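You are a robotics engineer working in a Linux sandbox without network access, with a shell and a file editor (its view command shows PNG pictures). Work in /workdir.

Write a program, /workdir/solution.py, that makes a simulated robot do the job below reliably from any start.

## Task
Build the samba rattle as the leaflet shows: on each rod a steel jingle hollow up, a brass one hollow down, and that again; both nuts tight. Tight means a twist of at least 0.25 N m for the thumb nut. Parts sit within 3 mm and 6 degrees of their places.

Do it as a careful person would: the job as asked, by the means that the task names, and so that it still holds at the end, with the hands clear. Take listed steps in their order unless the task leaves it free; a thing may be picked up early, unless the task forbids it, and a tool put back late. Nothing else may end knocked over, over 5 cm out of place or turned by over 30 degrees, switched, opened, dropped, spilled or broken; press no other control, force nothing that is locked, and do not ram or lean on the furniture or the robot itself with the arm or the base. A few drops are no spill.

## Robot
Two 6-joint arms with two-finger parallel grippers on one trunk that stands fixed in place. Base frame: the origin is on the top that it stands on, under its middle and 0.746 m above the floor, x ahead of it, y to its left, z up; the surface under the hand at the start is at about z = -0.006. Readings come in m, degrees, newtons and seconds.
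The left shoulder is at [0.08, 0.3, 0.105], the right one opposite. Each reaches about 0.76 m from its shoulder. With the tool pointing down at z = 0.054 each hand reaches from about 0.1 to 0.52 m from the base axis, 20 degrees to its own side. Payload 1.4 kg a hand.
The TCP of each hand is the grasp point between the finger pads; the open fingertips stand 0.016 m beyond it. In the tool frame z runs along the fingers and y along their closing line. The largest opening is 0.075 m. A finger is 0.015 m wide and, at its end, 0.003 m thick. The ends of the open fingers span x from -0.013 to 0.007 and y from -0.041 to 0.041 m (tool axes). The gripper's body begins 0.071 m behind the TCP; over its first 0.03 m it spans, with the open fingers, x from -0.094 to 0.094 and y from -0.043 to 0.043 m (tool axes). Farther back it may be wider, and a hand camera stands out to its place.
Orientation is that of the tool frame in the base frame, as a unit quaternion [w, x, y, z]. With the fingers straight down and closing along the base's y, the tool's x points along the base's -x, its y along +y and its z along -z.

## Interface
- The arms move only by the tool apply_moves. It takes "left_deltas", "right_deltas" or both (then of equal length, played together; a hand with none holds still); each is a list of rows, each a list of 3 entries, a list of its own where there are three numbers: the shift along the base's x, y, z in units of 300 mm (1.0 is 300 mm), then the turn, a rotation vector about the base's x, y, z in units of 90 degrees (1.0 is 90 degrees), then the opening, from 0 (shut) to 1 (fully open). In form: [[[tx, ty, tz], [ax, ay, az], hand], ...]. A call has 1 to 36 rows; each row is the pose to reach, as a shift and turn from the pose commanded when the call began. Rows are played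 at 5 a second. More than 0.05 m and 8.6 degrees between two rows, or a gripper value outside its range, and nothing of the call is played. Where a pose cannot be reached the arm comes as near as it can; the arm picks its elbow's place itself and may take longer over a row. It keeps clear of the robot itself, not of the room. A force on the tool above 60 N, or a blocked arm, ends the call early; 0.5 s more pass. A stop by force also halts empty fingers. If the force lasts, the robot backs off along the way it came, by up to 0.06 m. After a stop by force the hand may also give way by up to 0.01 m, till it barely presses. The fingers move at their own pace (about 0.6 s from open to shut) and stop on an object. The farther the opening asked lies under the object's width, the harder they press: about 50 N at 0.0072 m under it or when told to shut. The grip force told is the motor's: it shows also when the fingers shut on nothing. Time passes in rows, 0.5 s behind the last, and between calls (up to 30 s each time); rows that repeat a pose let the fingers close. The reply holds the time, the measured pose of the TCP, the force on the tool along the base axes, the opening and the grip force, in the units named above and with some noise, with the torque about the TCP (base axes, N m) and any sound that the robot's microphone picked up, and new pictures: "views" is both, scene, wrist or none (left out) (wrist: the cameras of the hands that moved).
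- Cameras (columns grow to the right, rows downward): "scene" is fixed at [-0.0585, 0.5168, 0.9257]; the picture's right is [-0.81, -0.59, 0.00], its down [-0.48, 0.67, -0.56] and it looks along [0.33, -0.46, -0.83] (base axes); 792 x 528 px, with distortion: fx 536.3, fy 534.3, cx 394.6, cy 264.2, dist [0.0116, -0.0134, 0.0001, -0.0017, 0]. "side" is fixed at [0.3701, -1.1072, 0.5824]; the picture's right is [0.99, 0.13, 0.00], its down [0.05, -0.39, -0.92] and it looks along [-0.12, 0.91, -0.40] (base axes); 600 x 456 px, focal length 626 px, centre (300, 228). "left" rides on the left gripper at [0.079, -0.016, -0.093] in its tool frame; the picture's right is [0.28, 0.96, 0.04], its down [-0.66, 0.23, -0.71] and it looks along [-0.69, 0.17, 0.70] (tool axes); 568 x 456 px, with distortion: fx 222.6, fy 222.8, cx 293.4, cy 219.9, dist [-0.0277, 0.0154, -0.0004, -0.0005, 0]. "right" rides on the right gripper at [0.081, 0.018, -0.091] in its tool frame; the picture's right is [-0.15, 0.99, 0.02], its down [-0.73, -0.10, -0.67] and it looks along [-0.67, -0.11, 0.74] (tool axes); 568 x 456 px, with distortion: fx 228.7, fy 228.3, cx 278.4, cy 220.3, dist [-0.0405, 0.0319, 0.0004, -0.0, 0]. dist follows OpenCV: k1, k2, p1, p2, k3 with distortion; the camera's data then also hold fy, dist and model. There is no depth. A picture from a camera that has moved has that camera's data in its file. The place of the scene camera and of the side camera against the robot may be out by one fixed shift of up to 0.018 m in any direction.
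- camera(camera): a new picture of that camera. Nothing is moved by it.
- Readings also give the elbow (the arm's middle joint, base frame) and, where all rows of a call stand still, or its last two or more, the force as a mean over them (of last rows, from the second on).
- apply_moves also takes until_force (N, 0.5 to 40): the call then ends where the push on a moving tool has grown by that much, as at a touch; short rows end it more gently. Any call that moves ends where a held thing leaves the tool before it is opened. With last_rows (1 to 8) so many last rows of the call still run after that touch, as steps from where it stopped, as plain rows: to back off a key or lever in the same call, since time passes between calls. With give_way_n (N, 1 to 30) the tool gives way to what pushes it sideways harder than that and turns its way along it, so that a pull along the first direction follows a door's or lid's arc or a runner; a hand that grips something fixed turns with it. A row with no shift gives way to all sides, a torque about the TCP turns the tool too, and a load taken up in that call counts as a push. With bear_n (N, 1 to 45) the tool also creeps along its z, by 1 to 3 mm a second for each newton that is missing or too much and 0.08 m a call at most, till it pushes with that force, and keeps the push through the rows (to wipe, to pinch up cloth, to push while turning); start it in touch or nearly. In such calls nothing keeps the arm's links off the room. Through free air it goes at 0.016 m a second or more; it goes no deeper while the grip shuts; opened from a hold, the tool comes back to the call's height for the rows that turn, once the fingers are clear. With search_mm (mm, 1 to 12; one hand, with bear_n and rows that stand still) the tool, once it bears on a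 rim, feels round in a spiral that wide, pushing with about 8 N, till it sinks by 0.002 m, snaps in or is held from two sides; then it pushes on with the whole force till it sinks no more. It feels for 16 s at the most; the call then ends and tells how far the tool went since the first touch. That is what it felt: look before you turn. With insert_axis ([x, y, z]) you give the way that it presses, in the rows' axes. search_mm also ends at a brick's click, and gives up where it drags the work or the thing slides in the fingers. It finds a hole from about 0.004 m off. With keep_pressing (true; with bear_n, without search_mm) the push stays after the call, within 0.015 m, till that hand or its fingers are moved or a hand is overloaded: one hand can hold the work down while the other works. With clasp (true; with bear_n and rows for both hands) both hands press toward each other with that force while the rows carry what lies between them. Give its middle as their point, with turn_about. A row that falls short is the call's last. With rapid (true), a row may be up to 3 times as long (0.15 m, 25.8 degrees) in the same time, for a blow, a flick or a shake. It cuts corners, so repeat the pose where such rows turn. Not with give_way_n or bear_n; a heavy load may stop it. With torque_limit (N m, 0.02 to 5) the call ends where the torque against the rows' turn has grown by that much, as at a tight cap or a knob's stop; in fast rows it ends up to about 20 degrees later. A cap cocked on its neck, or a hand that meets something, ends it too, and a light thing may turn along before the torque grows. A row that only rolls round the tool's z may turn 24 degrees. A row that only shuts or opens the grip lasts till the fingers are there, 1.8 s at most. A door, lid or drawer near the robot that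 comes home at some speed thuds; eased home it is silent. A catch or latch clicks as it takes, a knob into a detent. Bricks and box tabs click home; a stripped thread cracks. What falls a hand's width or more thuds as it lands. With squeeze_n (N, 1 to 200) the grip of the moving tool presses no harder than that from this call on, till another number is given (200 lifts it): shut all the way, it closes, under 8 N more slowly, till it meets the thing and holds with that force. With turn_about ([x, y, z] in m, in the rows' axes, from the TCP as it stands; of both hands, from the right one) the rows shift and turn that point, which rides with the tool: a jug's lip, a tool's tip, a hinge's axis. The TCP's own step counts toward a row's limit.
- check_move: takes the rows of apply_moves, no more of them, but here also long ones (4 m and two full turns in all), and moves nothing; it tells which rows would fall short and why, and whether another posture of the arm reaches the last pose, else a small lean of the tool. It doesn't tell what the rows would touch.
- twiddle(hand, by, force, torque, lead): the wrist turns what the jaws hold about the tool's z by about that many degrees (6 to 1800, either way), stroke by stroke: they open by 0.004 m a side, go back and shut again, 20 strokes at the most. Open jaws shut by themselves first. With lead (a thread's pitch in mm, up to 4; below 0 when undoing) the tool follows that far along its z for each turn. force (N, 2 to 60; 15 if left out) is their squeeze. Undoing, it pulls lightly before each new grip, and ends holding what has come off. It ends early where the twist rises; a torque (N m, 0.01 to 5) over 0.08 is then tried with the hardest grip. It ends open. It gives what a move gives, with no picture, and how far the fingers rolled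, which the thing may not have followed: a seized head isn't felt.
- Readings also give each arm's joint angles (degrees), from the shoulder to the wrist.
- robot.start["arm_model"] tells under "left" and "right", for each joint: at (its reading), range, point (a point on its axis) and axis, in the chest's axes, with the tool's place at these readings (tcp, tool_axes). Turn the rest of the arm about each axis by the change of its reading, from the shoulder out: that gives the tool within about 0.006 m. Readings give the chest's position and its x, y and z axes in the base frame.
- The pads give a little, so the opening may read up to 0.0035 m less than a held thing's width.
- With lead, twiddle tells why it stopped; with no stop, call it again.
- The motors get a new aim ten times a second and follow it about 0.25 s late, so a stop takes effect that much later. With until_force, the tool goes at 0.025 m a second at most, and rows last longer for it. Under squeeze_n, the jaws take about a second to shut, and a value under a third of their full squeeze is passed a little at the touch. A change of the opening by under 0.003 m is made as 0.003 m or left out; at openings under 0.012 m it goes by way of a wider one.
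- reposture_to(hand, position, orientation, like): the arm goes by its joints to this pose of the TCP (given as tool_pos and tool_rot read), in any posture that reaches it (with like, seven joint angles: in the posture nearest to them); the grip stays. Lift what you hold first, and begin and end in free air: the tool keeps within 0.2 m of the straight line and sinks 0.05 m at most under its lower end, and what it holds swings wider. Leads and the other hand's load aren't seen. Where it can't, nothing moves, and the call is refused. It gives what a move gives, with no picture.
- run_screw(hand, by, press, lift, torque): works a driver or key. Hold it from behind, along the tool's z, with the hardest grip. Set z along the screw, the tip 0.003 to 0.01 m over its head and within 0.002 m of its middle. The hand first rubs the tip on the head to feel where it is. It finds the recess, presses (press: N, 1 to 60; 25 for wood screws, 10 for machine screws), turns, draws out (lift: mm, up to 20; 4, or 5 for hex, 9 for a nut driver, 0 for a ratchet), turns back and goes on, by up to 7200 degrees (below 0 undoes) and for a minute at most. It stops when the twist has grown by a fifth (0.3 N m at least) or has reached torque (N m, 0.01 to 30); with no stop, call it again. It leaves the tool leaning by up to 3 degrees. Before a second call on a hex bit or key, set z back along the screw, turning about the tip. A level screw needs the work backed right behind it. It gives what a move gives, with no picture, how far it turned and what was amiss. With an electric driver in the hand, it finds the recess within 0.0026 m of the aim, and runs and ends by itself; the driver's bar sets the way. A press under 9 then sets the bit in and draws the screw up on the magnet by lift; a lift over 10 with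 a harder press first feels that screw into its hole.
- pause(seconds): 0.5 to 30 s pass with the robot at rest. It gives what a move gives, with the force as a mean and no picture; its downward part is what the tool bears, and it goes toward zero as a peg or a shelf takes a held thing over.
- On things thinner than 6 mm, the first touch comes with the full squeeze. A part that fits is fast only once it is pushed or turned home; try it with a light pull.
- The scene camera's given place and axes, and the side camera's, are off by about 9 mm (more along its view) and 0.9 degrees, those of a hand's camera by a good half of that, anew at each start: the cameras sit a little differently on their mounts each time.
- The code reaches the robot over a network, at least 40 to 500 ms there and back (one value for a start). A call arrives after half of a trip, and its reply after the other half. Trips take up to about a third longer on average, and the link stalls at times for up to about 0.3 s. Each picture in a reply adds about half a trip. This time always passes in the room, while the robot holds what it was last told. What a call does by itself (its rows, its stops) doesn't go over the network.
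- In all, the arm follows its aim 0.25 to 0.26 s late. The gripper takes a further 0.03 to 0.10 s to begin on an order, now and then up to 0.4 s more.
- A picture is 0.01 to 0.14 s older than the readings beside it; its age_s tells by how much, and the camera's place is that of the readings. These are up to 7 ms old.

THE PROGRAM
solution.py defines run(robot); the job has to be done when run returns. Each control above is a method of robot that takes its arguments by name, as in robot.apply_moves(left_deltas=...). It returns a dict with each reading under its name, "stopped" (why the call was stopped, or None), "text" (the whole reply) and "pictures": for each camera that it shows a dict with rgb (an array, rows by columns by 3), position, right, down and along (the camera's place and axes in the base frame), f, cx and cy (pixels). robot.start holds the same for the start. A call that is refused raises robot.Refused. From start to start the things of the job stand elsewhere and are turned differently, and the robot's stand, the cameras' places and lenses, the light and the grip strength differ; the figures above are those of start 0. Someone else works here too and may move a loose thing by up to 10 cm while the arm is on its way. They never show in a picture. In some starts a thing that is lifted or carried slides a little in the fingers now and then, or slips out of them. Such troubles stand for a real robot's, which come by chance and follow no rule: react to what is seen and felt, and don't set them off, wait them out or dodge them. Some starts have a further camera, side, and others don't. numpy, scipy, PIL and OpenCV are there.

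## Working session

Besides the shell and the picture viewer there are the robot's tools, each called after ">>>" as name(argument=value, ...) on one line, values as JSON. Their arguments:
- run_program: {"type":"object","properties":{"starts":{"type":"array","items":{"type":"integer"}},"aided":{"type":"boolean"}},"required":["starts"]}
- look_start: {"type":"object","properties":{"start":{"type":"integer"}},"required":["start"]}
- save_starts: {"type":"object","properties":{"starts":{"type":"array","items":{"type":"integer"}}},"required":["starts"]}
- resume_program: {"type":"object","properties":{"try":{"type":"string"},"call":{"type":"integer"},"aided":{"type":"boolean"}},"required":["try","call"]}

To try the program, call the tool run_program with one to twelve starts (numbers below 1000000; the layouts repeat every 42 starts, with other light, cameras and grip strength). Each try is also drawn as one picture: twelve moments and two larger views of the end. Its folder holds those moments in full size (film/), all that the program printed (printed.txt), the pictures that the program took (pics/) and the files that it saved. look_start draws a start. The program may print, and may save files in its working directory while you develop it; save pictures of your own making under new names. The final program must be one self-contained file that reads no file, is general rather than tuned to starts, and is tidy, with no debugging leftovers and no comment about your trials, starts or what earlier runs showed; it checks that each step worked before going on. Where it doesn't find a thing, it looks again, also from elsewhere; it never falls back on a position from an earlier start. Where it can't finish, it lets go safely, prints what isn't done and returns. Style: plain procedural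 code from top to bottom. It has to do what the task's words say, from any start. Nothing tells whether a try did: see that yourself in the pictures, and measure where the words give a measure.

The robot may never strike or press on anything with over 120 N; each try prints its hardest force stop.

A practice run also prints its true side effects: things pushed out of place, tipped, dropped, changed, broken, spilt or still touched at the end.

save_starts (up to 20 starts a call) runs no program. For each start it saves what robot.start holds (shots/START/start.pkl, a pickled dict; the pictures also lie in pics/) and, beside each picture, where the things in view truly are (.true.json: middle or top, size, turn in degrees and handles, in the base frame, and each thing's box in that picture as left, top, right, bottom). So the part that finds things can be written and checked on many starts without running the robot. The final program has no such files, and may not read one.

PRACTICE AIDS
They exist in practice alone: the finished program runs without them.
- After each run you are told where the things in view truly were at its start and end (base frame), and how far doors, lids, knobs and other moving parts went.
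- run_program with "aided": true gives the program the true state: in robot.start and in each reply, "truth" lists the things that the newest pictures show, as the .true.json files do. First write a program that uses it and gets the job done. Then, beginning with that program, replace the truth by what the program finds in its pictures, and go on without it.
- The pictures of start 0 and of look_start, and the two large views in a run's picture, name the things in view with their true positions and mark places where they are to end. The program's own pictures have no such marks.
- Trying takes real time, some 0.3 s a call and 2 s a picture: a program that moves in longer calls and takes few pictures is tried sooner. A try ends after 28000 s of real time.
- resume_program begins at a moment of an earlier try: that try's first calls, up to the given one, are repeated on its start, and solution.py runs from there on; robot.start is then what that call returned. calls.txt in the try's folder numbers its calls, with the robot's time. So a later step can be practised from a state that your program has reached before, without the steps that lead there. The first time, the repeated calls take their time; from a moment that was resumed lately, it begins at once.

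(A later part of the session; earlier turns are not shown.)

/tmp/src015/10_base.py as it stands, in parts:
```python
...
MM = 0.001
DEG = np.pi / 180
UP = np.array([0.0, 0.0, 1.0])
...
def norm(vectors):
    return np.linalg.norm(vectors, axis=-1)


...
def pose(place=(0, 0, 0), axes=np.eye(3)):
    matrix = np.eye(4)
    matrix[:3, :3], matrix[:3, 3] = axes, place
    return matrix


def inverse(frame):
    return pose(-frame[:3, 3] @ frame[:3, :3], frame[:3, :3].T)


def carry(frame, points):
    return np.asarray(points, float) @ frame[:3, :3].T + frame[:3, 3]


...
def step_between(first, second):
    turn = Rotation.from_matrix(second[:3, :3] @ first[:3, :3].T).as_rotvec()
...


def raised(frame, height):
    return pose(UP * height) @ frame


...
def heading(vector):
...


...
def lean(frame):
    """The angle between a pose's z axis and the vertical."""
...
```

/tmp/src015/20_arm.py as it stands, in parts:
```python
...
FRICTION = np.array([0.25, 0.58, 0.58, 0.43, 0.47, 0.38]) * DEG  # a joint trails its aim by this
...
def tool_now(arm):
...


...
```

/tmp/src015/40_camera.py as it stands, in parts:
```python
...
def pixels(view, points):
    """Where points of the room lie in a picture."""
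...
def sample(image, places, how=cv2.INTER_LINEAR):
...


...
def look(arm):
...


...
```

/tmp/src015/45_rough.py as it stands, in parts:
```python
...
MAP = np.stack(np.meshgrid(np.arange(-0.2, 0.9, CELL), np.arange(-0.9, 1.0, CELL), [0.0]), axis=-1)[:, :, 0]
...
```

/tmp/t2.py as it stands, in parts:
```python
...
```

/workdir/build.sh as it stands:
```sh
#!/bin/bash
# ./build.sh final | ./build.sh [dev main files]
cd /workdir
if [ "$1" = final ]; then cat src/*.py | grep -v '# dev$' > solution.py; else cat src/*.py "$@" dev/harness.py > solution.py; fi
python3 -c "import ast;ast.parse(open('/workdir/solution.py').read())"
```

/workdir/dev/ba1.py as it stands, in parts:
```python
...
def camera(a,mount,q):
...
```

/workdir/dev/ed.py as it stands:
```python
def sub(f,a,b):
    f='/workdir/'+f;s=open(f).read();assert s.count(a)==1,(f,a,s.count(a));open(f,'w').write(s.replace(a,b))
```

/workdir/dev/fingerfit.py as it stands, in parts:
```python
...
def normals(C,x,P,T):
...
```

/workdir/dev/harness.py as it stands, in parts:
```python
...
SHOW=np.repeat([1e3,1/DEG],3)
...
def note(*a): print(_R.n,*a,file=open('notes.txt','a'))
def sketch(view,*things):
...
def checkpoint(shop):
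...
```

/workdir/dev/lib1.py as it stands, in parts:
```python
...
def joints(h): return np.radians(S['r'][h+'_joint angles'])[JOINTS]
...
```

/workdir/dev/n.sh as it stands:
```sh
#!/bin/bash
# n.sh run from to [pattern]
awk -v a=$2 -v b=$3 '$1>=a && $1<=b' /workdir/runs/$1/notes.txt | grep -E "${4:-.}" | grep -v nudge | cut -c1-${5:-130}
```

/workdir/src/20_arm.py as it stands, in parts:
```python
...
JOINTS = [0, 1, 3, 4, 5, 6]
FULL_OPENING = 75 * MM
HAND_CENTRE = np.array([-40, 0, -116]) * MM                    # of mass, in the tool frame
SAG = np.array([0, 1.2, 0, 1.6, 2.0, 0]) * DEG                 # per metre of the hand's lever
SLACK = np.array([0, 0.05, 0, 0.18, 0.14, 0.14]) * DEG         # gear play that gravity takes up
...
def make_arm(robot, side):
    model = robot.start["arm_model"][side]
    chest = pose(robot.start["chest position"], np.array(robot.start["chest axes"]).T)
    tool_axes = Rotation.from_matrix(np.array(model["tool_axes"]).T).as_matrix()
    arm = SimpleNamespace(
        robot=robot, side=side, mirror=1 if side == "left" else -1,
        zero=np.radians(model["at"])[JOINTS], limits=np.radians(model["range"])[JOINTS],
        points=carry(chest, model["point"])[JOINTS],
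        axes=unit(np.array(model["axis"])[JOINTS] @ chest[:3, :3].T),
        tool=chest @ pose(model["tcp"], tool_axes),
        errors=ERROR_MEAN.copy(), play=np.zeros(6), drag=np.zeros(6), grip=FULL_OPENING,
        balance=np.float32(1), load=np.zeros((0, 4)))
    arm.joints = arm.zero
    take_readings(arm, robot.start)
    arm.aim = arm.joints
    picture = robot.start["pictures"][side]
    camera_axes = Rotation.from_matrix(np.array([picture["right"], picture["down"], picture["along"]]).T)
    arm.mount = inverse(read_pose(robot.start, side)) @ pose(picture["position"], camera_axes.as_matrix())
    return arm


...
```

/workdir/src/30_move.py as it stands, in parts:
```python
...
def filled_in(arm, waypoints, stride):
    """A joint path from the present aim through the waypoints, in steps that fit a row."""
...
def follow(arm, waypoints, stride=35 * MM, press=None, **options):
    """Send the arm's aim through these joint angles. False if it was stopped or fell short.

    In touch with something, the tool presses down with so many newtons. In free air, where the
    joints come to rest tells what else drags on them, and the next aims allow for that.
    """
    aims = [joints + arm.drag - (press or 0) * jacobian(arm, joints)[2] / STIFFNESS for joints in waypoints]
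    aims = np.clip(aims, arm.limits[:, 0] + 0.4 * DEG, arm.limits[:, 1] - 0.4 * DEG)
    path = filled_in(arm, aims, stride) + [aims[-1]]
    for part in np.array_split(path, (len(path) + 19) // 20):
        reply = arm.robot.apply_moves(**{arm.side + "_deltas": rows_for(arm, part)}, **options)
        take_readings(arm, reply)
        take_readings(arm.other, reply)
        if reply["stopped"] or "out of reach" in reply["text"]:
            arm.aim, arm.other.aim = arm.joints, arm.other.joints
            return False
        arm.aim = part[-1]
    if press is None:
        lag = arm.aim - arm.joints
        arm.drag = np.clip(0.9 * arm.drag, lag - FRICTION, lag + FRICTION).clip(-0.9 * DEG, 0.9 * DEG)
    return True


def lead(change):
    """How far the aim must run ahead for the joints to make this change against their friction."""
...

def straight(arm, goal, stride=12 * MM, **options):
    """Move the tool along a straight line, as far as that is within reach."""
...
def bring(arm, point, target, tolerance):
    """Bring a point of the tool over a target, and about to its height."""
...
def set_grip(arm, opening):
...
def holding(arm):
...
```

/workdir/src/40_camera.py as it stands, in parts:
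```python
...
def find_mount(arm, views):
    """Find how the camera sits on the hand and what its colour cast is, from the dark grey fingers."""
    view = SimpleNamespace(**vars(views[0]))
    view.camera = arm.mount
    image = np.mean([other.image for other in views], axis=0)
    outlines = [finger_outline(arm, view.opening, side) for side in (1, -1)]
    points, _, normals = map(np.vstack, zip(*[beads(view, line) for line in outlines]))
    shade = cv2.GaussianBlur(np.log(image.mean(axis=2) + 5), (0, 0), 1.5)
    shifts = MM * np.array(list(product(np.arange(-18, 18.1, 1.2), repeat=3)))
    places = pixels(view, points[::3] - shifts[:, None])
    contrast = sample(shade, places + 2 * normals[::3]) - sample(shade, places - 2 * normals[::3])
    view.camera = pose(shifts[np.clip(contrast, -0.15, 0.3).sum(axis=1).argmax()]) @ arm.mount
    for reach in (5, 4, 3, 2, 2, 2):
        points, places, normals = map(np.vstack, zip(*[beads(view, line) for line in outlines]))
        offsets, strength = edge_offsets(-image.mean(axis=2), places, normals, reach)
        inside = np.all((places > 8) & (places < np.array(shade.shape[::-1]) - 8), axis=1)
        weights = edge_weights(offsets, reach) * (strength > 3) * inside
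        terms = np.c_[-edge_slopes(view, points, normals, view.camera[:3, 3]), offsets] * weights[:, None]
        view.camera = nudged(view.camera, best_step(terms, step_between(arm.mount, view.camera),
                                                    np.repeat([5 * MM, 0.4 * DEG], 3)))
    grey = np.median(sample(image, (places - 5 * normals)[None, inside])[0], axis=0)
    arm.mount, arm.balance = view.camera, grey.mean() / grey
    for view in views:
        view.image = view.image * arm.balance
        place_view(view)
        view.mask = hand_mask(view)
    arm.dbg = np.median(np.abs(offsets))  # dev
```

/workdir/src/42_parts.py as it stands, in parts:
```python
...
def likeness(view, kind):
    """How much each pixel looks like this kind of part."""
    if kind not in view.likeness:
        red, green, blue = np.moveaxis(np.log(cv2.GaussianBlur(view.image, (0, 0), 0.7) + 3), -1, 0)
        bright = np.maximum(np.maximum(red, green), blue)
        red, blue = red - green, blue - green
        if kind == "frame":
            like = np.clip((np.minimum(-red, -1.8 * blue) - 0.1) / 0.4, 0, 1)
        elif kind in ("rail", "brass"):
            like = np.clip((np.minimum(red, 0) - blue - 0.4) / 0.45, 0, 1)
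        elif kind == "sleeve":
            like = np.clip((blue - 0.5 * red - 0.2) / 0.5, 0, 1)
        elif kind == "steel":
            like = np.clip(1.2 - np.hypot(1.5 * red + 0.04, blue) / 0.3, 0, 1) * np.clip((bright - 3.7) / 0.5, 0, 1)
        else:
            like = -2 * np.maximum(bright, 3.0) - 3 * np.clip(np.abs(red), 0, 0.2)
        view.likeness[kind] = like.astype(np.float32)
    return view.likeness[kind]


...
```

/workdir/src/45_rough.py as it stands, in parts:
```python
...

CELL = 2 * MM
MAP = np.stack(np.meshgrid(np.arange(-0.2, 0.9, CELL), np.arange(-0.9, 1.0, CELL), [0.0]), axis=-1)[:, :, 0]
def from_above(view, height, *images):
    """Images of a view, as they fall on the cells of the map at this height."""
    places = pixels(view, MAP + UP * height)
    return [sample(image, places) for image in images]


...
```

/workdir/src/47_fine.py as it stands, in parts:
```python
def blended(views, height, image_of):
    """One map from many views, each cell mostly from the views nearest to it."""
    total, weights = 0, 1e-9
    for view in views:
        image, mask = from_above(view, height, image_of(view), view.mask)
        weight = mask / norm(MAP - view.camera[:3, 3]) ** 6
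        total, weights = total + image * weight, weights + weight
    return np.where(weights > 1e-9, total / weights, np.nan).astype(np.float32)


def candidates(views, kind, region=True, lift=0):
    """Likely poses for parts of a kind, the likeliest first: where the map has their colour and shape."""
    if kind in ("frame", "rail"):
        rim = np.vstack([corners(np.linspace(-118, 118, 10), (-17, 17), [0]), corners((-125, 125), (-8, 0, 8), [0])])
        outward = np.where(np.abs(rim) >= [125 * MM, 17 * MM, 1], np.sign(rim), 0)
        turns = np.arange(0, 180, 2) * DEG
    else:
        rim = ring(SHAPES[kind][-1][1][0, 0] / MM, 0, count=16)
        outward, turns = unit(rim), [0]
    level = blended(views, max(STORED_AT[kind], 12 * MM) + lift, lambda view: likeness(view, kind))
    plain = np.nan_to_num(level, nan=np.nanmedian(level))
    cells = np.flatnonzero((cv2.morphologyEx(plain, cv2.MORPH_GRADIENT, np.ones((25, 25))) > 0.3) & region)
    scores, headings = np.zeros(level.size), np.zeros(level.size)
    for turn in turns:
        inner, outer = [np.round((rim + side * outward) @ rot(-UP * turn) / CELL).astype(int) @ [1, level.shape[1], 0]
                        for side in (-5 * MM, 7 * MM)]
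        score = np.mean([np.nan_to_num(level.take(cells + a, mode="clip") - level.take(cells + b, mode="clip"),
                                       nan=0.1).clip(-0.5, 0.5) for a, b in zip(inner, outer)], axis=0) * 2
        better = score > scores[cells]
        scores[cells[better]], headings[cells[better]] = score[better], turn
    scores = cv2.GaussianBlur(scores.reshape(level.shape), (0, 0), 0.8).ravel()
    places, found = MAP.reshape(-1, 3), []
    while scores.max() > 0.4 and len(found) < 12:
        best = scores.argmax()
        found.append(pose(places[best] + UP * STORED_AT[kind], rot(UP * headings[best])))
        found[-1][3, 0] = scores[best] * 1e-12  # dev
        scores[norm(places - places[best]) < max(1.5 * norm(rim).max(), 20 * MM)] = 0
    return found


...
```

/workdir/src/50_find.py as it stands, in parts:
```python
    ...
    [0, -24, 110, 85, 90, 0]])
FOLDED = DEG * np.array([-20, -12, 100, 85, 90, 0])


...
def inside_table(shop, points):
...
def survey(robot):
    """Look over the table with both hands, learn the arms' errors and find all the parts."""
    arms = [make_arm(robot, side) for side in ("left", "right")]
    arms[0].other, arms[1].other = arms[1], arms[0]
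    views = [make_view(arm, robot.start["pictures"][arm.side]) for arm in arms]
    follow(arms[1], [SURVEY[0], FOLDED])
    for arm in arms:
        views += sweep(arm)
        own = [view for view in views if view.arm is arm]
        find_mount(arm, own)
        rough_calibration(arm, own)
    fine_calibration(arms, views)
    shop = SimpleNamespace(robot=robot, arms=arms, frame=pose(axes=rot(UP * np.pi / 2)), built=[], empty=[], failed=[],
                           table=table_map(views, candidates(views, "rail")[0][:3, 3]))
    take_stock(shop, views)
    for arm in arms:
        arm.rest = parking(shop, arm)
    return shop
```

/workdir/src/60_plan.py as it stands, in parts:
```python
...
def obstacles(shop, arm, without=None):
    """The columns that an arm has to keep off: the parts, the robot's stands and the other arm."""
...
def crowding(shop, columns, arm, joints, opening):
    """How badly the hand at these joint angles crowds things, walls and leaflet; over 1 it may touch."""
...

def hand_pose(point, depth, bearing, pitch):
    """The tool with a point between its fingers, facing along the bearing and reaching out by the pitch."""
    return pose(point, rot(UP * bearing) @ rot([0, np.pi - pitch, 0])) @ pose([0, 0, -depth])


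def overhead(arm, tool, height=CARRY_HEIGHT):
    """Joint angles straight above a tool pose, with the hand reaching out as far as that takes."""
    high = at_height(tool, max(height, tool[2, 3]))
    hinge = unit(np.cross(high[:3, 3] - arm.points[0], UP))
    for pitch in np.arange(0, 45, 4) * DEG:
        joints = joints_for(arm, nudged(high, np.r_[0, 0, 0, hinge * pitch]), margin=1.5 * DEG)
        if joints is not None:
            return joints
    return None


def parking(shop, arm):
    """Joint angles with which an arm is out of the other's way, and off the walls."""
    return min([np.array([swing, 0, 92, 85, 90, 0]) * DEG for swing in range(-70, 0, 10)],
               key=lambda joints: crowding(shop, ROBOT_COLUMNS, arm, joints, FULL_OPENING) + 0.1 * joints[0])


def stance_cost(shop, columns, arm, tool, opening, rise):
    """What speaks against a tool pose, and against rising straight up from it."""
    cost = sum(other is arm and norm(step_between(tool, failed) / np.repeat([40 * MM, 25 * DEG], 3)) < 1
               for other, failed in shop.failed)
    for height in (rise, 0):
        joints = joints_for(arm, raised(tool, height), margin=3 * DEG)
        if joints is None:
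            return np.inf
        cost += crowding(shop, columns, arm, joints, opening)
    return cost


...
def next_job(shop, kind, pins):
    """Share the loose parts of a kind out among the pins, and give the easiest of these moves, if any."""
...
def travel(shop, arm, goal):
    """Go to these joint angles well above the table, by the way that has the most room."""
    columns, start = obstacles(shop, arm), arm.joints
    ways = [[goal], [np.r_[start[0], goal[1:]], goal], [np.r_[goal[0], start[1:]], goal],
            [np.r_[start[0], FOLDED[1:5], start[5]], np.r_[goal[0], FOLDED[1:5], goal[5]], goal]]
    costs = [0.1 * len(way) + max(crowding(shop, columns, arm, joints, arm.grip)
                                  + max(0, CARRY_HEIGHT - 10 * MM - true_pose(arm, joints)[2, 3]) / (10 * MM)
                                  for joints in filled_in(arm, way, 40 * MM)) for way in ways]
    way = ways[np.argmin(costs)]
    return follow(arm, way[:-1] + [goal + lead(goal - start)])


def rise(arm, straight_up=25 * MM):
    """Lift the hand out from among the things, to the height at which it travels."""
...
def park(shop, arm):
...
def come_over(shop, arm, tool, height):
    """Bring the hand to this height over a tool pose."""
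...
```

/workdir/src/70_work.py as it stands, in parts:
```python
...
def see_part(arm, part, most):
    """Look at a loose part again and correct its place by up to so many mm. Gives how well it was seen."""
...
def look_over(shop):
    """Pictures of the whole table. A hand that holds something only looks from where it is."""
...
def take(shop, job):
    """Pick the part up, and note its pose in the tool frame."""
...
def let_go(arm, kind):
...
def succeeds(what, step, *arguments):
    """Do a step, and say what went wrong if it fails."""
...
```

```bash
cd /workdir; cp -r src /tmp/src016; cat > /tmp/e.py <<'E'
exec(open('dev/ed.py').read())
# limits, resync
sub('src/30_move.py','''    aims = np.clip(aims, arm.limits[:, 0] + 0.4 * DEG, arm.limits[:, 1] - 0.4 * DEG)
    path = filled_in(arm, aims, stride) + [aims[-1]]
''','''    low, high = arm.limits[:, 0] + 0.4 * DEG, arm.limits[:, 1] - 0.4 * DEG
    if np.abs(arm.aim - arm.aim.clip(low, high)).max() > 0.1 * DEG:
        aims.insert(0, arm.aim.clip(low + 2 * DEG, high - 2 * DEG))
    path = filled_in(arm, np.clip(aims, low, high), stride)
    path = np.clip(path + path[-1:], low, high)
''')
sub('src/60_plan.py','''    return follow(arm, way[:-1] + [goal + lead(goal - start)])
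''','''    if follow(arm, way[:-1] + [goal + lead(goal - start)]):    # a larger lag up here means that the aim was lost
        arm.aim = arm.joints + arm.drag + np.clip(arm.aim - arm.joints - arm.drag, -FRICTION, FRICTION)
''')
s=open('src/60_plan.py').read();a=s.index('def parking');b=s.index('def stance_cost');open('src/60_plan.py','w').write(s[:a]+s[b:])
sub('src/50_find.py','''    for arm in arms:
        arm.rest = parking(shop, arm)
''','')
sub('src/50_find.py','''FOLDED = DEG * np.array([-20, -12, 100, 85, 90, 0])
''','')
sub('src/20_arm.py','''FULL_OPENING = 75 * MM
''','''FULL_OPENING = 75 * MM
FOLDED = np.array([-20, -16, 104, 85, 90, 0]) * DEG            # out of the other arm's way
''')
sub('src/20_arm.py',"load=np.zeros((0, 4)))","load=np.zeros((0, 4)), rest=FOLDED)")
sub('src/80_nuts.py',"arm.rest = parking(shop, arm)","arm.rest = FOLDED")
sub('src/60_plan.py','''        cost += crowding(shop, columns, arm, joints, opening)
''','''        cost += crowding(shop, columns, arm, joints, opening) + strain(joints)
''')
sub('src/60_plan.py','''def hand_pose(''','''def strain(joints):
    """How near the elbow is to being stretched out or folded up; over 1 the hand is hard to steer."""
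    return max(0, abs(joints[2] / DEG - 88) - 42) ** 2 / 400


def hand_pose(''')
sub('src/60_plan.py','''        if joints is not None:
            return joints
    return None''','''        if joints is not None and joints[2] > 28 * DEG:
            return joints
    return None''')
# memory
sub('src/45_rough.py','''    places = pixels(view, MAP + UP * height)
''','''    places = cv2.resize(pixels(view, MAP[2::5, 2::5] + UP * height).astype(np.float32), None, fx=5, fy=5)
''')
sub('src/45_rough.py','''        weight = mask / norm(MAP - view.camera[:3, 3]) ** 6
''' if False else 'CELL = 2 * MM','CELL = 2 * MM')
sub('src/47_fine.py','''        weight = mask / norm(MAP - view.camera[:3, 3]) ** 6
''','''        weight = mask * cv2.resize(norm(MAP[2::5, 2::5] - view.camera[:3, 3]) ** -6, None, fx=5, fy=5)
''')
sub('src/42_parts.py','''        view.likeness[kind] = like.astype(np.float32)
    return view.likeness[kind]''','''        view.likeness[kind] = like.astype(np.float16)
    return view.likeness[kind].astype(np.float32)''')
sub('src/40_camera.py','''    shifts = MM * np.array(list(product(np.arange(-18, 18.1, 1.2), repeat=3)))
    places = pixels(view, points[::3] - shifts[:, None])
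    contrast = sample(shade, places + 2 * normals[::3]) - sample(shade, places - 2 * normals[::3])
    view.camera = pose(shifts[np.clip(contrast, -0.15, 0.3).sum(axis=1).argmax()]) @ arm.mount
''','''    shifts, scores = MM * np.array(list(product(np.arange(-18, 18.1, 1.2), repeat=3))), []
    for some in np.array_split(shifts, 31):
        places = pixels(view, points[::3] - some[:, None])
        contrast = sample(shade, places + 2 * normals[::3]) - sample(shade, places - 2 * normals[::3])
        scores.extend(np.clip(contrast, -0.15, 0.3).sum(axis=1))
    view.camera = pose(shifts[np.argmax(scores)]) @ arm.mount
''')
E
python3 /tmp/e.py; ./build.sh; python3 /tmp/t2.py 016_start0; awk '$1==55' /tmp/notes.txt | tail -n 45 | grep -E 'frame|rail|sleeve' | head; dev/n.sh 016_start0 55 55 'frame|rail|sleeve'; rm /tmp/notes.txt
```

```text
make_arm 0.6 peak 123 now 124
make_arm 0.6 peak 123 now 124
sweep 0.7 peak 175 now 175
find_mount 0.9 peak 219 now 189
rough_calibration 3.3 peak 299 now 204
sweep 3.5 peak 299 now 239
find_mount 3.7 peak 299 now 251
rough_calibration 6.1 peak 343 now 248
fine_calibration 12.6 peak 358 now 333
table_map 13.9 peak 370 now 370
take_stock 19.6 peak 411 now 383
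survey 19.6 peak 411 now 353
cpu 20
55 frame [330.16 110.85   0.02  -0.04  -0.22  -0.95] 0.88
55 find sleeve [ 356.87 -100.77   22.36] 0 0.95
55 find sleeve [177.18 -48.69  22.57] 0 0.93
55 find sleeve [177.18 -48.82  22.6 ] 0 0.92
55 find rail [180.79 143.94  18.85] 0 0.82
55 find rail [ 278.37 -227.55   18.56] 0 0.14
55 frame [330.18 110.49  -0.02  -0.02  -0.19  -0.93] 0.88
55 find sleeve [ 356.86 -101.04   22.35] 0 0.95
55 find sleeve [177.18 -48.96  22.57] 0 0.93
55 find rail [180.79 143.65  18.86] 0 0.82
55 find rail [ 331.14 -240.37   18.73] 0 0.15
```

```bash
cd /workdir; cat > /tmp/e.py <<'E'
exec(open('dev/ed.py').read())
sub('src/47_fine.py','''    level = blended(views, max(''','''    for view in views:
        view.likeness.clear()
    level = blended(views, max(''')
E
python3 /tmp/e.py; ./build.sh; python3 /tmp/t2.py 016_start0 | tail -n 6
cat > dev/m_drop.py <<'E'


def free_spot(shop,arm,taken):
    cols=obstacles(shop,arm);best=(0,None)
    for r in (0.24,0.28,0.32,0.36):
        for a in np.arange(-30,85,6)*DEG:
            p=arm.points[0]*[1,1,0]+r*np.array([np.cos(a),-arm.mirror*np.sin(a),0])
            q=carry(inverse(shop.frame),p)
            d=min([(norm(cols[:,:2]-p[:2])-cols[:,3]).min(),inside_table(shop,p)[0]-0.12,np.hypot(max(abs(q[0])-0.12,0),max(abs(q[1])-0.12,0))]+[norm(p-t)-0.02 for t in taken])
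            if d>best[0]: best=(d,p)
    note('spot',best);return best[1]
def flat_test(shop,kind,taken):
    job=next_job(shop,kind,[0]);arm=job.arm
    take(shop,job);p=free_spot(shop,arm,taken);taken.append(p)
    b=heading(p-arm.points[0]);tool=hand_pose(p,16*MM,b,0)
    come_over(shop,arm,tool,50*MM);straight(arm,raised(tool,2*MM),4*MM);let_go(arm,kind)
    part=SimpleNamespace(kind=kind,place=pose(p+UP*(5 if kind=='steel' else 0.5)*MM))
    for press,pitch in ((2,0),(6,0),(14,0),(5,15),(5,-10)):
        arm.grip=60*MM
        straight(arm,raised(hand_pose(part.place[:3,3]*[1,1,0],16*MM,b,pitch*DEG),40*MM))
        if see_part(arm,part,20)<0.3: break
        tool=hand_pose(part.place[:3,3]*[1,1,0],16*MM,b,pitch*DEG)@pose([-(1.5 if pitch==0 else 7 if pitch>0 else -4)*MM,0,0])
        straight(arm,raised(tool,4*MM),6*MM);see_part(arm,part,3)
        bring(arm,np.zeros(3),tool[:3,3]+UP*4*MM,1*MM)
        straight(arm,raised(tool,-1*MM),3*MM,press=press)
        note('touch',step_between(tool,tool_now(arm))*SHOW,arm.reply[arm.side+'_ft_force'])
        arm.grip=35*MM;follow(arm,[arm.joints]*3,press=press);look(arm)
        o=arm.opening;straight(arm,raised(tool_now(arm),25*MM));look(arm)
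        note('FLAT',kind,press,pitch,o,arm.opening,arm.reply[arm.side+'_grip_force'])
        if holding(arm): straight(arm,raised(tool,2*MM),4*MM)
        set_grip(arm,60*MM)
    rise(arm)
def run(robot):
    shop=survey(robot);checkpoint(shop)
    for part in shop.loose:
        if part.kind in('nut','sleeve') and (lean(part.place)>1 or part is shop.loose[-1]):
            arm=min(shop.arms,key=lambda a:norm(a.points[0]-part.place[:3,3]));park(shop,arm.other)
            for t in(-70,0,70):
                try: come_over(shop,arm,hand_pose(part.place[:3,3],0,heading(part.place[:3,3]-arm.points[0])+t*DEG,0),110*MM);sketch(look(arm))
                except RuntimeError as e: note('TROUBLE',e)
    taken=[]
    for kind in('brass','steel'): succeeds(kind,flat_test,shop,kind,taken)
    for n,kind in enumerate(['steel','brass']*5+['sleeve','nut']):
        job=next_job(shop,kind,[0])
        if job and succeeds(kind,take,shop,job): note('DROP',kind,job.part.place[:3,3]/MM)
        if job: let_go(job.arm,kind);sketch(look(job.arm))
    checkpoint(shop)
    look_over(shop);checkpoint(shop);robot.camera(camera='scene')
E
./build.sh dev/m_drop.py
```

```text
rough_calibration 5.9 peak 343 now 246
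fine_calibration 12.2 peak 343 now 301
table_map 13.6 peak 343 now 320
take_stock 19.5 peak 343 now 297
survey 19.5 peak 343 now 297
cpu 19
```

>>> run_program(starts=[13,22,72,29])

```text
start 13: the program ran to its end; ended at 722 s after 513 calls; force stops 0; side effects: none; picture: runs/018_start13/film.png
truly, at the start (base frame, m): rattle frame middle [0.306, -0.127, 0.038], turned -91.0 degrees; steel jingle middle [0.152, 0.187, 0.016], turned 81.0 degrees; steel jingle middle [0.229, 0.188, 0.016], turned 99.0 degrees; steel jingle middle [0.307, 0.191, 0.016], turned 85.0 degrees; steel jingle middle [0.153, 0.107, 0.016], turned 82.0 degrees; steel jingle middle [0.232, 0.108, 0.016], turned 112.0 degrees; steel jingle middle [0.309, 0.112, 0.016], turned -96.0 degrees; brass jingle middle [0.206, -0.413, 0.014], turned 71.0 degrees; brass jingle middle [0.275, -0.452, 0.014], turned 92.0 degrees; brass jingle middle [0.342, -0.491, 0.014], turned 71.0 degrees; brass jingle middle [0.166, -0.482, 0.014], turned 60.0 degrees; brass jingle middle [0.234, -0.52, 0.014], turned 48.0 degrees; brass jingle middle [0.302, -0.56, 0.014], turned -115.0 degrees; top rail middle [0.209, -0.145, 0.012], turned 101.0 degrees; spacer sleeve middle [0.523, 0.048, 0.016], turned 96.0 degrees; spacer sleeve middle [0.405, -0.208, 0.024], turned -23.0 degrees
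truly, at the end (base frame, m): rattle frame middle [0.306, -0.127, 0.038], turned -91.0 degrees; steel jingle middle [0.282, -0.375, -0.004], turned -4.0 degrees; steel jingle middle [0.203, 0.155, 0.004], turned -176.0 degrees; steel jingle middle [0.308, 0.191, 0.016], turned 80.0 degrees; steel jingle middle [0.153, 0.149, 0.004], turned -59.0 degrees; steel jingle middle [0.232, 0.108, 0.016], turned 111.0 degrees; steel jingle middle [0.309, 0.11, 0.016], turned -65.0 degrees; brass jingle middle [0.159, -0.37, -0.004], turned 28.0 degrees; brass jingle middle [0.273, -0.455, 0.014], turned 96.0 degrees; brass jingle middle [0.341, -0.494, 0.014], turned 80.0 degrees; brass jingle middle [0.121, -0.435, -0.004], turned 15.0 degrees; brass jingle middle [0.207, -0.492, 0.004], turned 48.0 degrees; brass jingle middle [0.366, -0.398, -0.004], turned -90.0 degrees; top rail middle [0.209, -0.145, 0.012], turned 101.0 degrees; spacer sleeve middle [0.436, 0.144, 0.002], turned 52.0 degrees; spacer sleeve middle [0.405, -0.208, 0.024], turned -23.0 degrees
cpu 32

start 22: the program ran to its end; ended at 669 s after 394 calls; force stops 0; side effects: none; picture: runs/018_start22/film.png
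truly, at the start (base frame, m): rattle frame middle [0.299, -0.045, 0.04], turned -93.0 degrees; steel jingle middle [0.173, 0.305, 0.018], turned -76.0 degrees; steel jingle middle [0.25, 0.304, 0.018], turned 97.0 degrees; steel jingle middle [0.328, 0.305, 0.018], turned -93.0 degrees; steel jingle middle [0.172, 0.225, 0.018], turned -71.0 degrees; steel jingle middle [0.25, 0.224, 0.018], turned -83.0 degrees; steel jingle middle [0.328, 0.226, 0.018], turned 100.0 degrees; brass jingle middle [0.265, -0.288, 0.016], turned -102.0 degrees; brass jingle middle [0.343, -0.29, 0.016], turned -94.0 degrees; brass jingle middle [0.421, -0.293, 0.016], turned 106.0 degrees; brass jingle middle [0.262, -0.368, 0.016], turned 90.0 degrees; brass jingle middle [0.341, -0.37, 0.016], turned -111.0 degrees; brass jingle middle [0.418, -0.372, 0.016], turned -69.0 degrees; top rail middle [0.212, -0.016, 0.014], turned 80.0 degrees; spacer sleeve middle [0.372, 0.157, 0.018], turned 5.0 degrees; spacer sleeve middle [0.369, 0.103, 0.004], turned -135.0 degrees
truly, at the end (base frame, m): rattle frame middle [0.299, -0.045, 0.04], turned -93.0 degrees; steel jingle middle [0.207, 0.306, 0.006], turned -89.0 degrees; steel jingle middle [0.296, 0.303, 0.006], turned 85.0 degrees; steel jingle middle [0.329, 0.304, 0.018], turned -93.0 degrees; steel jingle middle [0.119, 0.267, 0.002], turned 133.0 degrees; steel jingle middle [0.252, 0.224, 0.018], turned -82.0 degrees; steel jingle middle [0.33, 0.225, 0.018], turned 100.0 degrees; brass jingle middle [0.264, -0.288, 0.016], turned -104.0 degrees; brass jingle middle [0.343, -0.29, 0.016], turned -93.0 degrees; brass jingle middle [0.488, -0.293, -0.002], turned 105.0 degrees; brass jingle middle [0.263, -0.367, 0.016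], turned 91.0 degrees; brass jingle middle [0.313, -0.358, 0.006], turned -111.0 degrees; brass jingle middle [0.377, -0.489, -0.002], turned -105.0 degrees; top rail middle [0.212, -0.016, 0.014], turned 80.0 degrees; spacer sleeve middle [0.35, 0.136, 0.004], turned -27.0 degrees; spacer sleeve middle [0.372, 0.099, 0.004], turned -135.0 degrees
steel: the fingers met something
cpu 31

start 72: the program ran to its end; ended at 728 s after 466 calls; force stops 0; side effects: none; picture: runs/018_start72/film.png
truly, at the start (base frame, m): rattle frame middle [0.355, 0.149, 0.037], turned -126.0 degrees; steel jingle middle [0.534, 0.546, 0.015], turned -178.0 degrees; steel jingle middle [0.575, 0.479, 0.015], turned -135.0 degrees; steel jingle middle [0.613, 0.412, 0.015], turned 22.0 degrees; steel jingle middle [0.465, 0.505, 0.015], turned 22.0 degrees; steel jingle middle [0.505, 0.438, 0.015], turned 16.0 degrees; steel jingle middle [0.543, 0.371, 0.015], turned -142.0 degrees; brass jingle middle [0.14, -0.068, 0.013], turned 71.0 degrees; brass jingle middle [0.213, -0.093, 0.013], turned -93.0 degrees; brass jingle middle [0.288, -0.117, 0.013], turned -96.0 degrees; brass jingle middle [0.115, -0.143, 0.013], turned -126.0 degrees; brass jingle middle [0.188, -0.168, 0.013], turned -108.0 degrees; brass jingle middle [0.262, -0.192, 0.013], turned -98.0 degrees; top rail middle [0.281, 0.18, 0.011], turned 55.0 degrees; spacer sleeve middle [0.539, 0.244, 0.015], turned 143.0 degrees; spacer sleeve middle [0.468, 0.189, 0.015], turned 37.0 degrees
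truly, at the end (base frame, m): rattle frame middle [0.355, 0.149, 0.037], turned -126.0 degrees; steel jingle middle [0.422, 0.378, -0.005], turned 167.0 degrees; steel jingle middle [0.517, 0.47, 0.003], turned -15.0 degrees; steel jingle middle [0.615, 0.412, 0.015], turned 22.0 degrees; steel jingle middle [0.517, 0.516, 0.003], turned 162.0 degrees; steel jingle middle [0.557, 0.449, 0.003], turned -160.0 degrees; steel jingle middle [0.545, 0.37, 0.015], turned -134.0 degrees; brass jingle middle [0.14, -0.068, 0.013], turned 71.0 degrees; brass jingle middle [0.245, -0.108, 0.003], turned -148.0 degrees; brass jingle middle [0.302, -0.169, 0.003], turned 118.0 degrees; brass jingle middle [0.36, 0.433, -0.005], turned -121.0 degrees; brass jingle middle [0.187, -0.168, 0.013], turned -124.0 degrees; brass jingle middle [0.262, -0.194, 0.013], turned -79.0 degrees; top rail middle [0.281, 0.18, 0.011], turned 55.0 degrees; spacer sleeve middle [0.607, 0.235, 0.001], turned 116.0 degrees; spacer sleeve middle [0.468, 0.189, 0.015], turned 37.0 degrees
nut: it is not where it was
cpu 32

start 29: the program ran to its end; ended at 912 s after 485 calls; force stops 0; side effects: none; picture: runs/018_start29/film.png
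truly, at the start (base frame, m): rattle frame middle [0.201, 0.404, 0.036], turned 170.0 degrees; steel jingle middle [0.194, 0.58, 0.014], turned 108.0 degrees; steel jingle middle [0.269, 0.6, 0.014], turned -79.0 degrees; steel jingle middle [0.344, 0.618, 0.014], turned 100.0 degrees; steel jingle middle [0.214, 0.502, 0.014], turned 95.0 degrees; steel jingle middle [0.29, 0.522, 0.014], turned 93.0 degrees; steel jingle middle [0.365, 0.541, 0.014], turned 108.0 degrees; brass jingle middle [0.29, -0.053, 0.012], turned -115.0 degrees; brass jingle middle [0.364, -0.077, 0.012], turned 50.0 degrees; brass jingle middle [0.437, -0.101, 0.012], turned 61.0 degrees; brass jingle middle [0.265, -0.127, 0.012], turned 64.0 degrees; brass jingle middle [0.338, -0.152, 0.012], turned 51.0 degrees; brass jingle middle [0.413, -0.177, 0.012], turned 86.0 degrees; top rail middle [0.28, 0.171, 0.01], turned 83.0 degrees; spacer sleeve middle [0.526, 0.499, 0.014], turned 48.0 degrees; spacer sleeve middle [0.294, 0.009, 0.014], turned 47.0 degrees
truly, at the end (base frame, m): rattle frame middle [0.201, 0.404, 0.036], turned 170.0 degrees; steel jingle middle [0.163, 0.525, -0.001], turned -168.0 degrees; steel jingle middle [0.258, 0.554, 0.002], turned 60.0 degrees; steel jingle middle [0.241, 0.003, -0.006], turned -7.0 degrees; steel jingle middle [0.213, 0.502, 0.014], turned 95.0 degrees; steel jingle middle [0.25, 0.487, 0.002], turned 171.0 degrees; steel jingle middle [0.318, 0.59, 0.002], turned -179.0 degrees; brass jingle middle [0.286, -0.004, -0.002], turned 88.0 degrees; brass jingle middle [0.375, -0.07, 0.013], turned 49.0 degrees; brass jingle middle [0.502, -0.086, -0.006], turned 113.0 degrees; brass jingle middle [0.262, -0.082, 0.002], turned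 -88.0 degrees; brass jingle middle [0.357, -0.119, 0.002], turned -121.0 degrees; brass jingle middle [0.101, -0.003, -0.006], turned 61.0 degrees; top rail middle [0.28, 0.171, 0.01], turned 83.0 degrees; spacer sleeve middle [0.526, 0.499, 0.014], turned 48.0 degrees; spacer sleeve middle [0.303, 0.036, 0.0], turned -21.0 degrees
sleeve: it is not where it was
cpu 47
```

```bash
cd /workdir; for s in 13 22 72 29; do echo == $s; grep -E 'FLAT|touch|!!' runs/018_start$s/notes.txt | grep -v thud | tr -d '[],' | awk '/touch/{printf "(z %s f %s) ",$5,$NF} /FLAT/{print $1,$3,$4,$5,$6,$7,$8} /!!/{print}' | cut -c1-150; done; python3 - <<'E'
import cv2,numpy as np,glob
ims=[cv2.imread(sorted(glob.glob(f'runs/018_start{s}/pics/*_scene.png'))[-1]) for s in (13,22,72,29)]
cv2.imwrite('/tmp/a.png',np.vstack([np.hstack(ims[:2]),np.hstack(ims[2:])]))
E
```

```text
== 13
(z -1.07 f 4.9) 95 brass 2 0 0.0407 0.0407 53.3
(z -1.07 f 8.7) 106 brass 6 0 0.0407 0.0407 53.3
(z -1.7 f 17.7) 121 brass 14 0 0.0407 0.0407 48.4
(z -0.85 f 7.3) 132 brass 5 15 0.0407 0.0407 47.3
(z -1.07 f 7.7) 143 brass 5 -10 0.0407 0.0407 47.6
(z -0.53 f 6.1) 197 steel 2 0 0.0428 0.0428 49.0
(z -0.68 f 9.8) 216 steel 6 0 0.0428 0.0428 49.1
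(z -0.88 f 16.7) 235 steel 14 0 0.0428 0.0428 48.3
(z -0.35 f 10.3) 254 steel 5 15 0.0428 0.0426 59.1
== 22
(z -0.86 f 3.4) 112 brass 2 0 0.0427 0.0427 51.9
(z -1.5 f 11.0) 124 brass 6 0 0.0427 0.0427 51.3
(z -2.47 f 15.2) 136 brass 14 0 0.0427 0.0427 52.2
(z -1.38 f 8.7) 149 brass 5 15 0.0339 0.0339 0.0
(z -1.37 f 6.7) 159 brass 5 -10 0.0409 0.0409 35.7
166 !! apply_moves None "row 7 (row 7: the arm would meet the robot's body; short by 0.01 m and 0.0 degrees)"
168 !! apply_moves None "row 2 (row 2: the arm would meet the robot's body; short by 0.013 m and 1.0 degrees)"
171 !! apply_moves None "row 2 (row 2: the arm would meet the robot's body; short by 0.007 m and 1.0 degrees)"
175 !! apply_moves None "row 7 (row 7: the arm would meet the robot's body; short by 0.007 m and 0.0 degrees)"
177 !! apply_moves None "row 2 (row 2: the arm would meet the robot's body; short by 0.009 m and 0.0 degrees)"
== 72
(z -0.18 f 3.1) 100 brass 2 0 0.0427 0.0427 41.5
(z -0.82 f 6.9) 113 brass 6 0 0.0427 0.0427 52.6
(z -1.75 f 16.0) 125 brass 14 0 0.0427 0.0427 52.0
(z -0.73 f 6.9) 136 brass 5 15 0.0409 0.0409 31.0
(z -0.49 f 8.1) 147 brass 5 -10 0.0409 0.0409 31.1
(z 0.07 f 3.2) 188 steel 2 0 0.0427 0.0427 41.6
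(z -1.23 f 10.9) 200 steel 6 0 0.0427 0.0427 42.0
(z -2.34 f 17.6) 212 steel 14 0 0.0427 0.0427 41.9
(z -1.2 f 11.8) 224 steel 5 15 0.0427 0.0427 52.7
(z -0.5 f 7.1) 235 steel 5 -10 0.0427 0.0427 51.7
== 29
(z -1.23 f 3.7) 110 brass 2 0 0.042 0.042 53.2
(z -1.38 f 8.9) 121 brass 6 0 0.042 0.042 53.5
(z -1.75 f 18.8) 134 brass 14 0 0.0418 0.0418 53.0
(z -0.96 f 9.5) 145 brass 5 15 0.0408 0.0408 53.0
(z -1.34 f 8.1) 158 brass 5 -10 0.0405 0.0405 52.1
(z -0.84 f 4.0) 198 steel 2 0 0.043 0.043 42.8
(z -1.52 f 7.6) 210 steel 6 0 0.043 0.043 42.7
(z -2.02 f 15.7) 222 steel 14 0 0.043 0.043 42.5
(z -0.87 f 7.6) 234 steel 5 15 0.043 0.043 41.8
(z -1.33 f 8.4) 246 steel 5 -10 0.043 0.043 43.4
```

View /tmp/a.png

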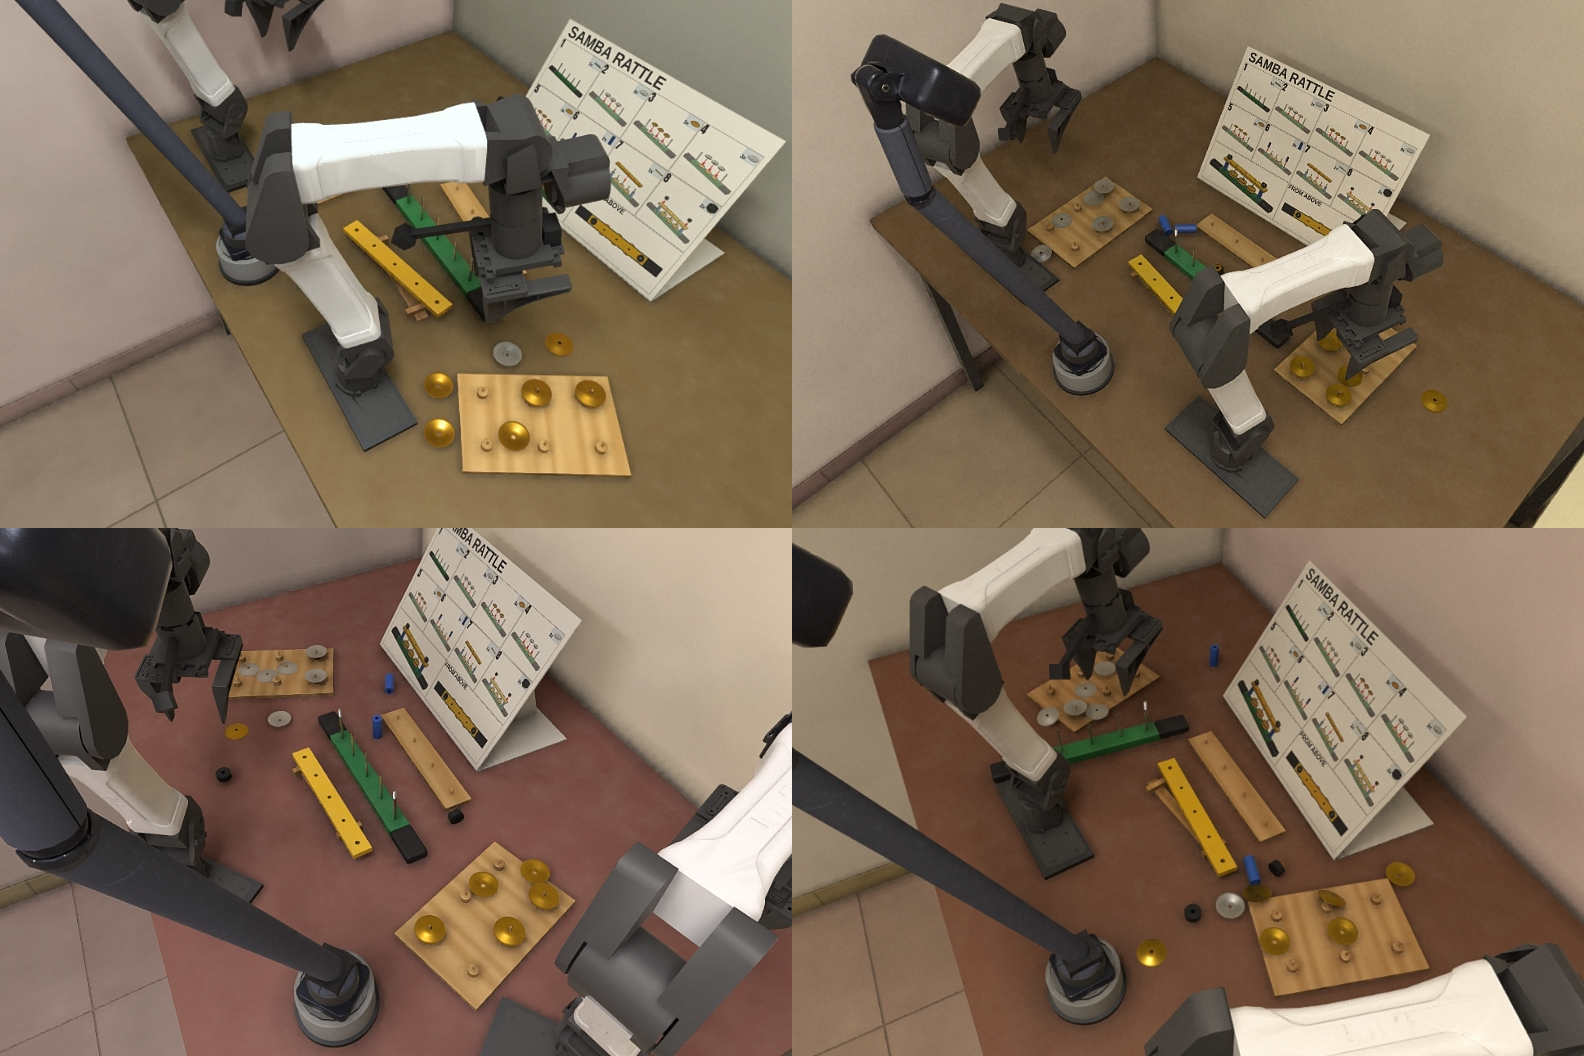

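```bash
cd /workdir; cat dev/t0.py; python3 dev/sk.py 018_start72 3 1 56-70; dev/n.sh 018_start72 55 55 'nut'|head -5; ls runs/018_start*/shop*
```

```text
import sys,time;sys.path.insert(0,'/workdir/dev')
from replay import *
exec(source())
STARTS=(3,12,14,21,22,24,26,29,33,37)
def load(s,run=None):
    R=Replay(run or f'007_start{s}');arms=[make_arm(R,h) for h in('left','right')];V={}
    for a in arms:
        V[a.side]=[make_view(a,R.start['pictures'][a.side])]
        for i in range(1,len(R.L)):
            if 'left_tool_pos' not in R.L[i][2]: continue
            take_readings(a,R.L[i][2])
            if a.side in R.L[i][2]['pictures'] and a.joints[0]>-25*DEG: V[a.side].append(make_view(a,R.get(i)['pictures'][a.side]))
    T={}
    for _,_,r in R.L:
        for t in r.get('truth',[]): T[t['name'],tuple(np.round(t['centre'],2))]=t
    return R,arms,V,list(T.values())
def bgr(v): return np.clip(v.image[...,::-1],0,255).astype(np.uint8).copy()
def dots(im,uv,col,s=1):
    for u in uv:
        if np.abs(u).max()<3000: cv2.circle(im,(int(round((u[0]+.5)*s-.5)),int(round((u[1]+.5)*s-.5))),0 if s<3 else 1,col,-1)
def loadc(s,name='rough'):
    R,arms,V,T=load(s)
    for a,x in zip(arms,pickle.load(open(f'/workdir/dev/cache/{name}{s}.pkl','rb'))):
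        a.errors,a.mount,a.balance=x
        for v in V[a.side]:
            v.image=v.image*a.balance;place_view(v);v.mask=hand_mask(v)
    return R,arms,V,T
NUTS={3:[(99,159),(193,149)],12:[(614-360,313),(657-360,354)],14:[(818-720,301),(920-720,228)],21:[(1172-1080,281),(1319-1080,271)],22:[(1622-1440,191),(1662-1440,189)],
24:[(96,824-560),(137,880-560)],26:[(560-360,949-560),(534-360,1020-560)],29:[(831-720,803-560),(910-720,806-560)],33:[(1272-1080,762-560),(1295-1080,781-560)],37:[(1647-1440,781-560),(1658-1440,826-560)]}
NUTS={s:[np.array([(x/0.8+50)*CELL,(y/0.8+150)*CELL,0])+MAP[0,0] for x,y in v] for s,v in NUTS.items()}
def note(*a): pass
if os.path.exists('/tmp/a.png'): os.remove('/tmp/a.png')
55 find nut [249.86 376.66  10.24] 0 0.96
55 find nut [347.04 -20.46  10.38] 0 0.4
55 find nut [535.06 536.51  17.04] 0 0.49
55 find nut [ 281.53 -581.14   10.3 ] 0 0.26
55 find nut [571.51 470.34  16.94] 0 0.5
runs/018_start13/shop455.pkl
runs/018_start13/shop512.pkl
runs/018_start13/shop55.pkl
runs/018_start22/shop336.pkl
runs/018_start22/shop393.pkl
runs/018_start22/shop55.pkl
runs/018_start29/shop428.pkl
runs/018_start29/shop484.pkl
runs/018_start29/shop55.pkl
runs/018_start72/shop409.pkl
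runs/018_start72/shop465.pkl
runs/018_start72/shop55.pkl
```

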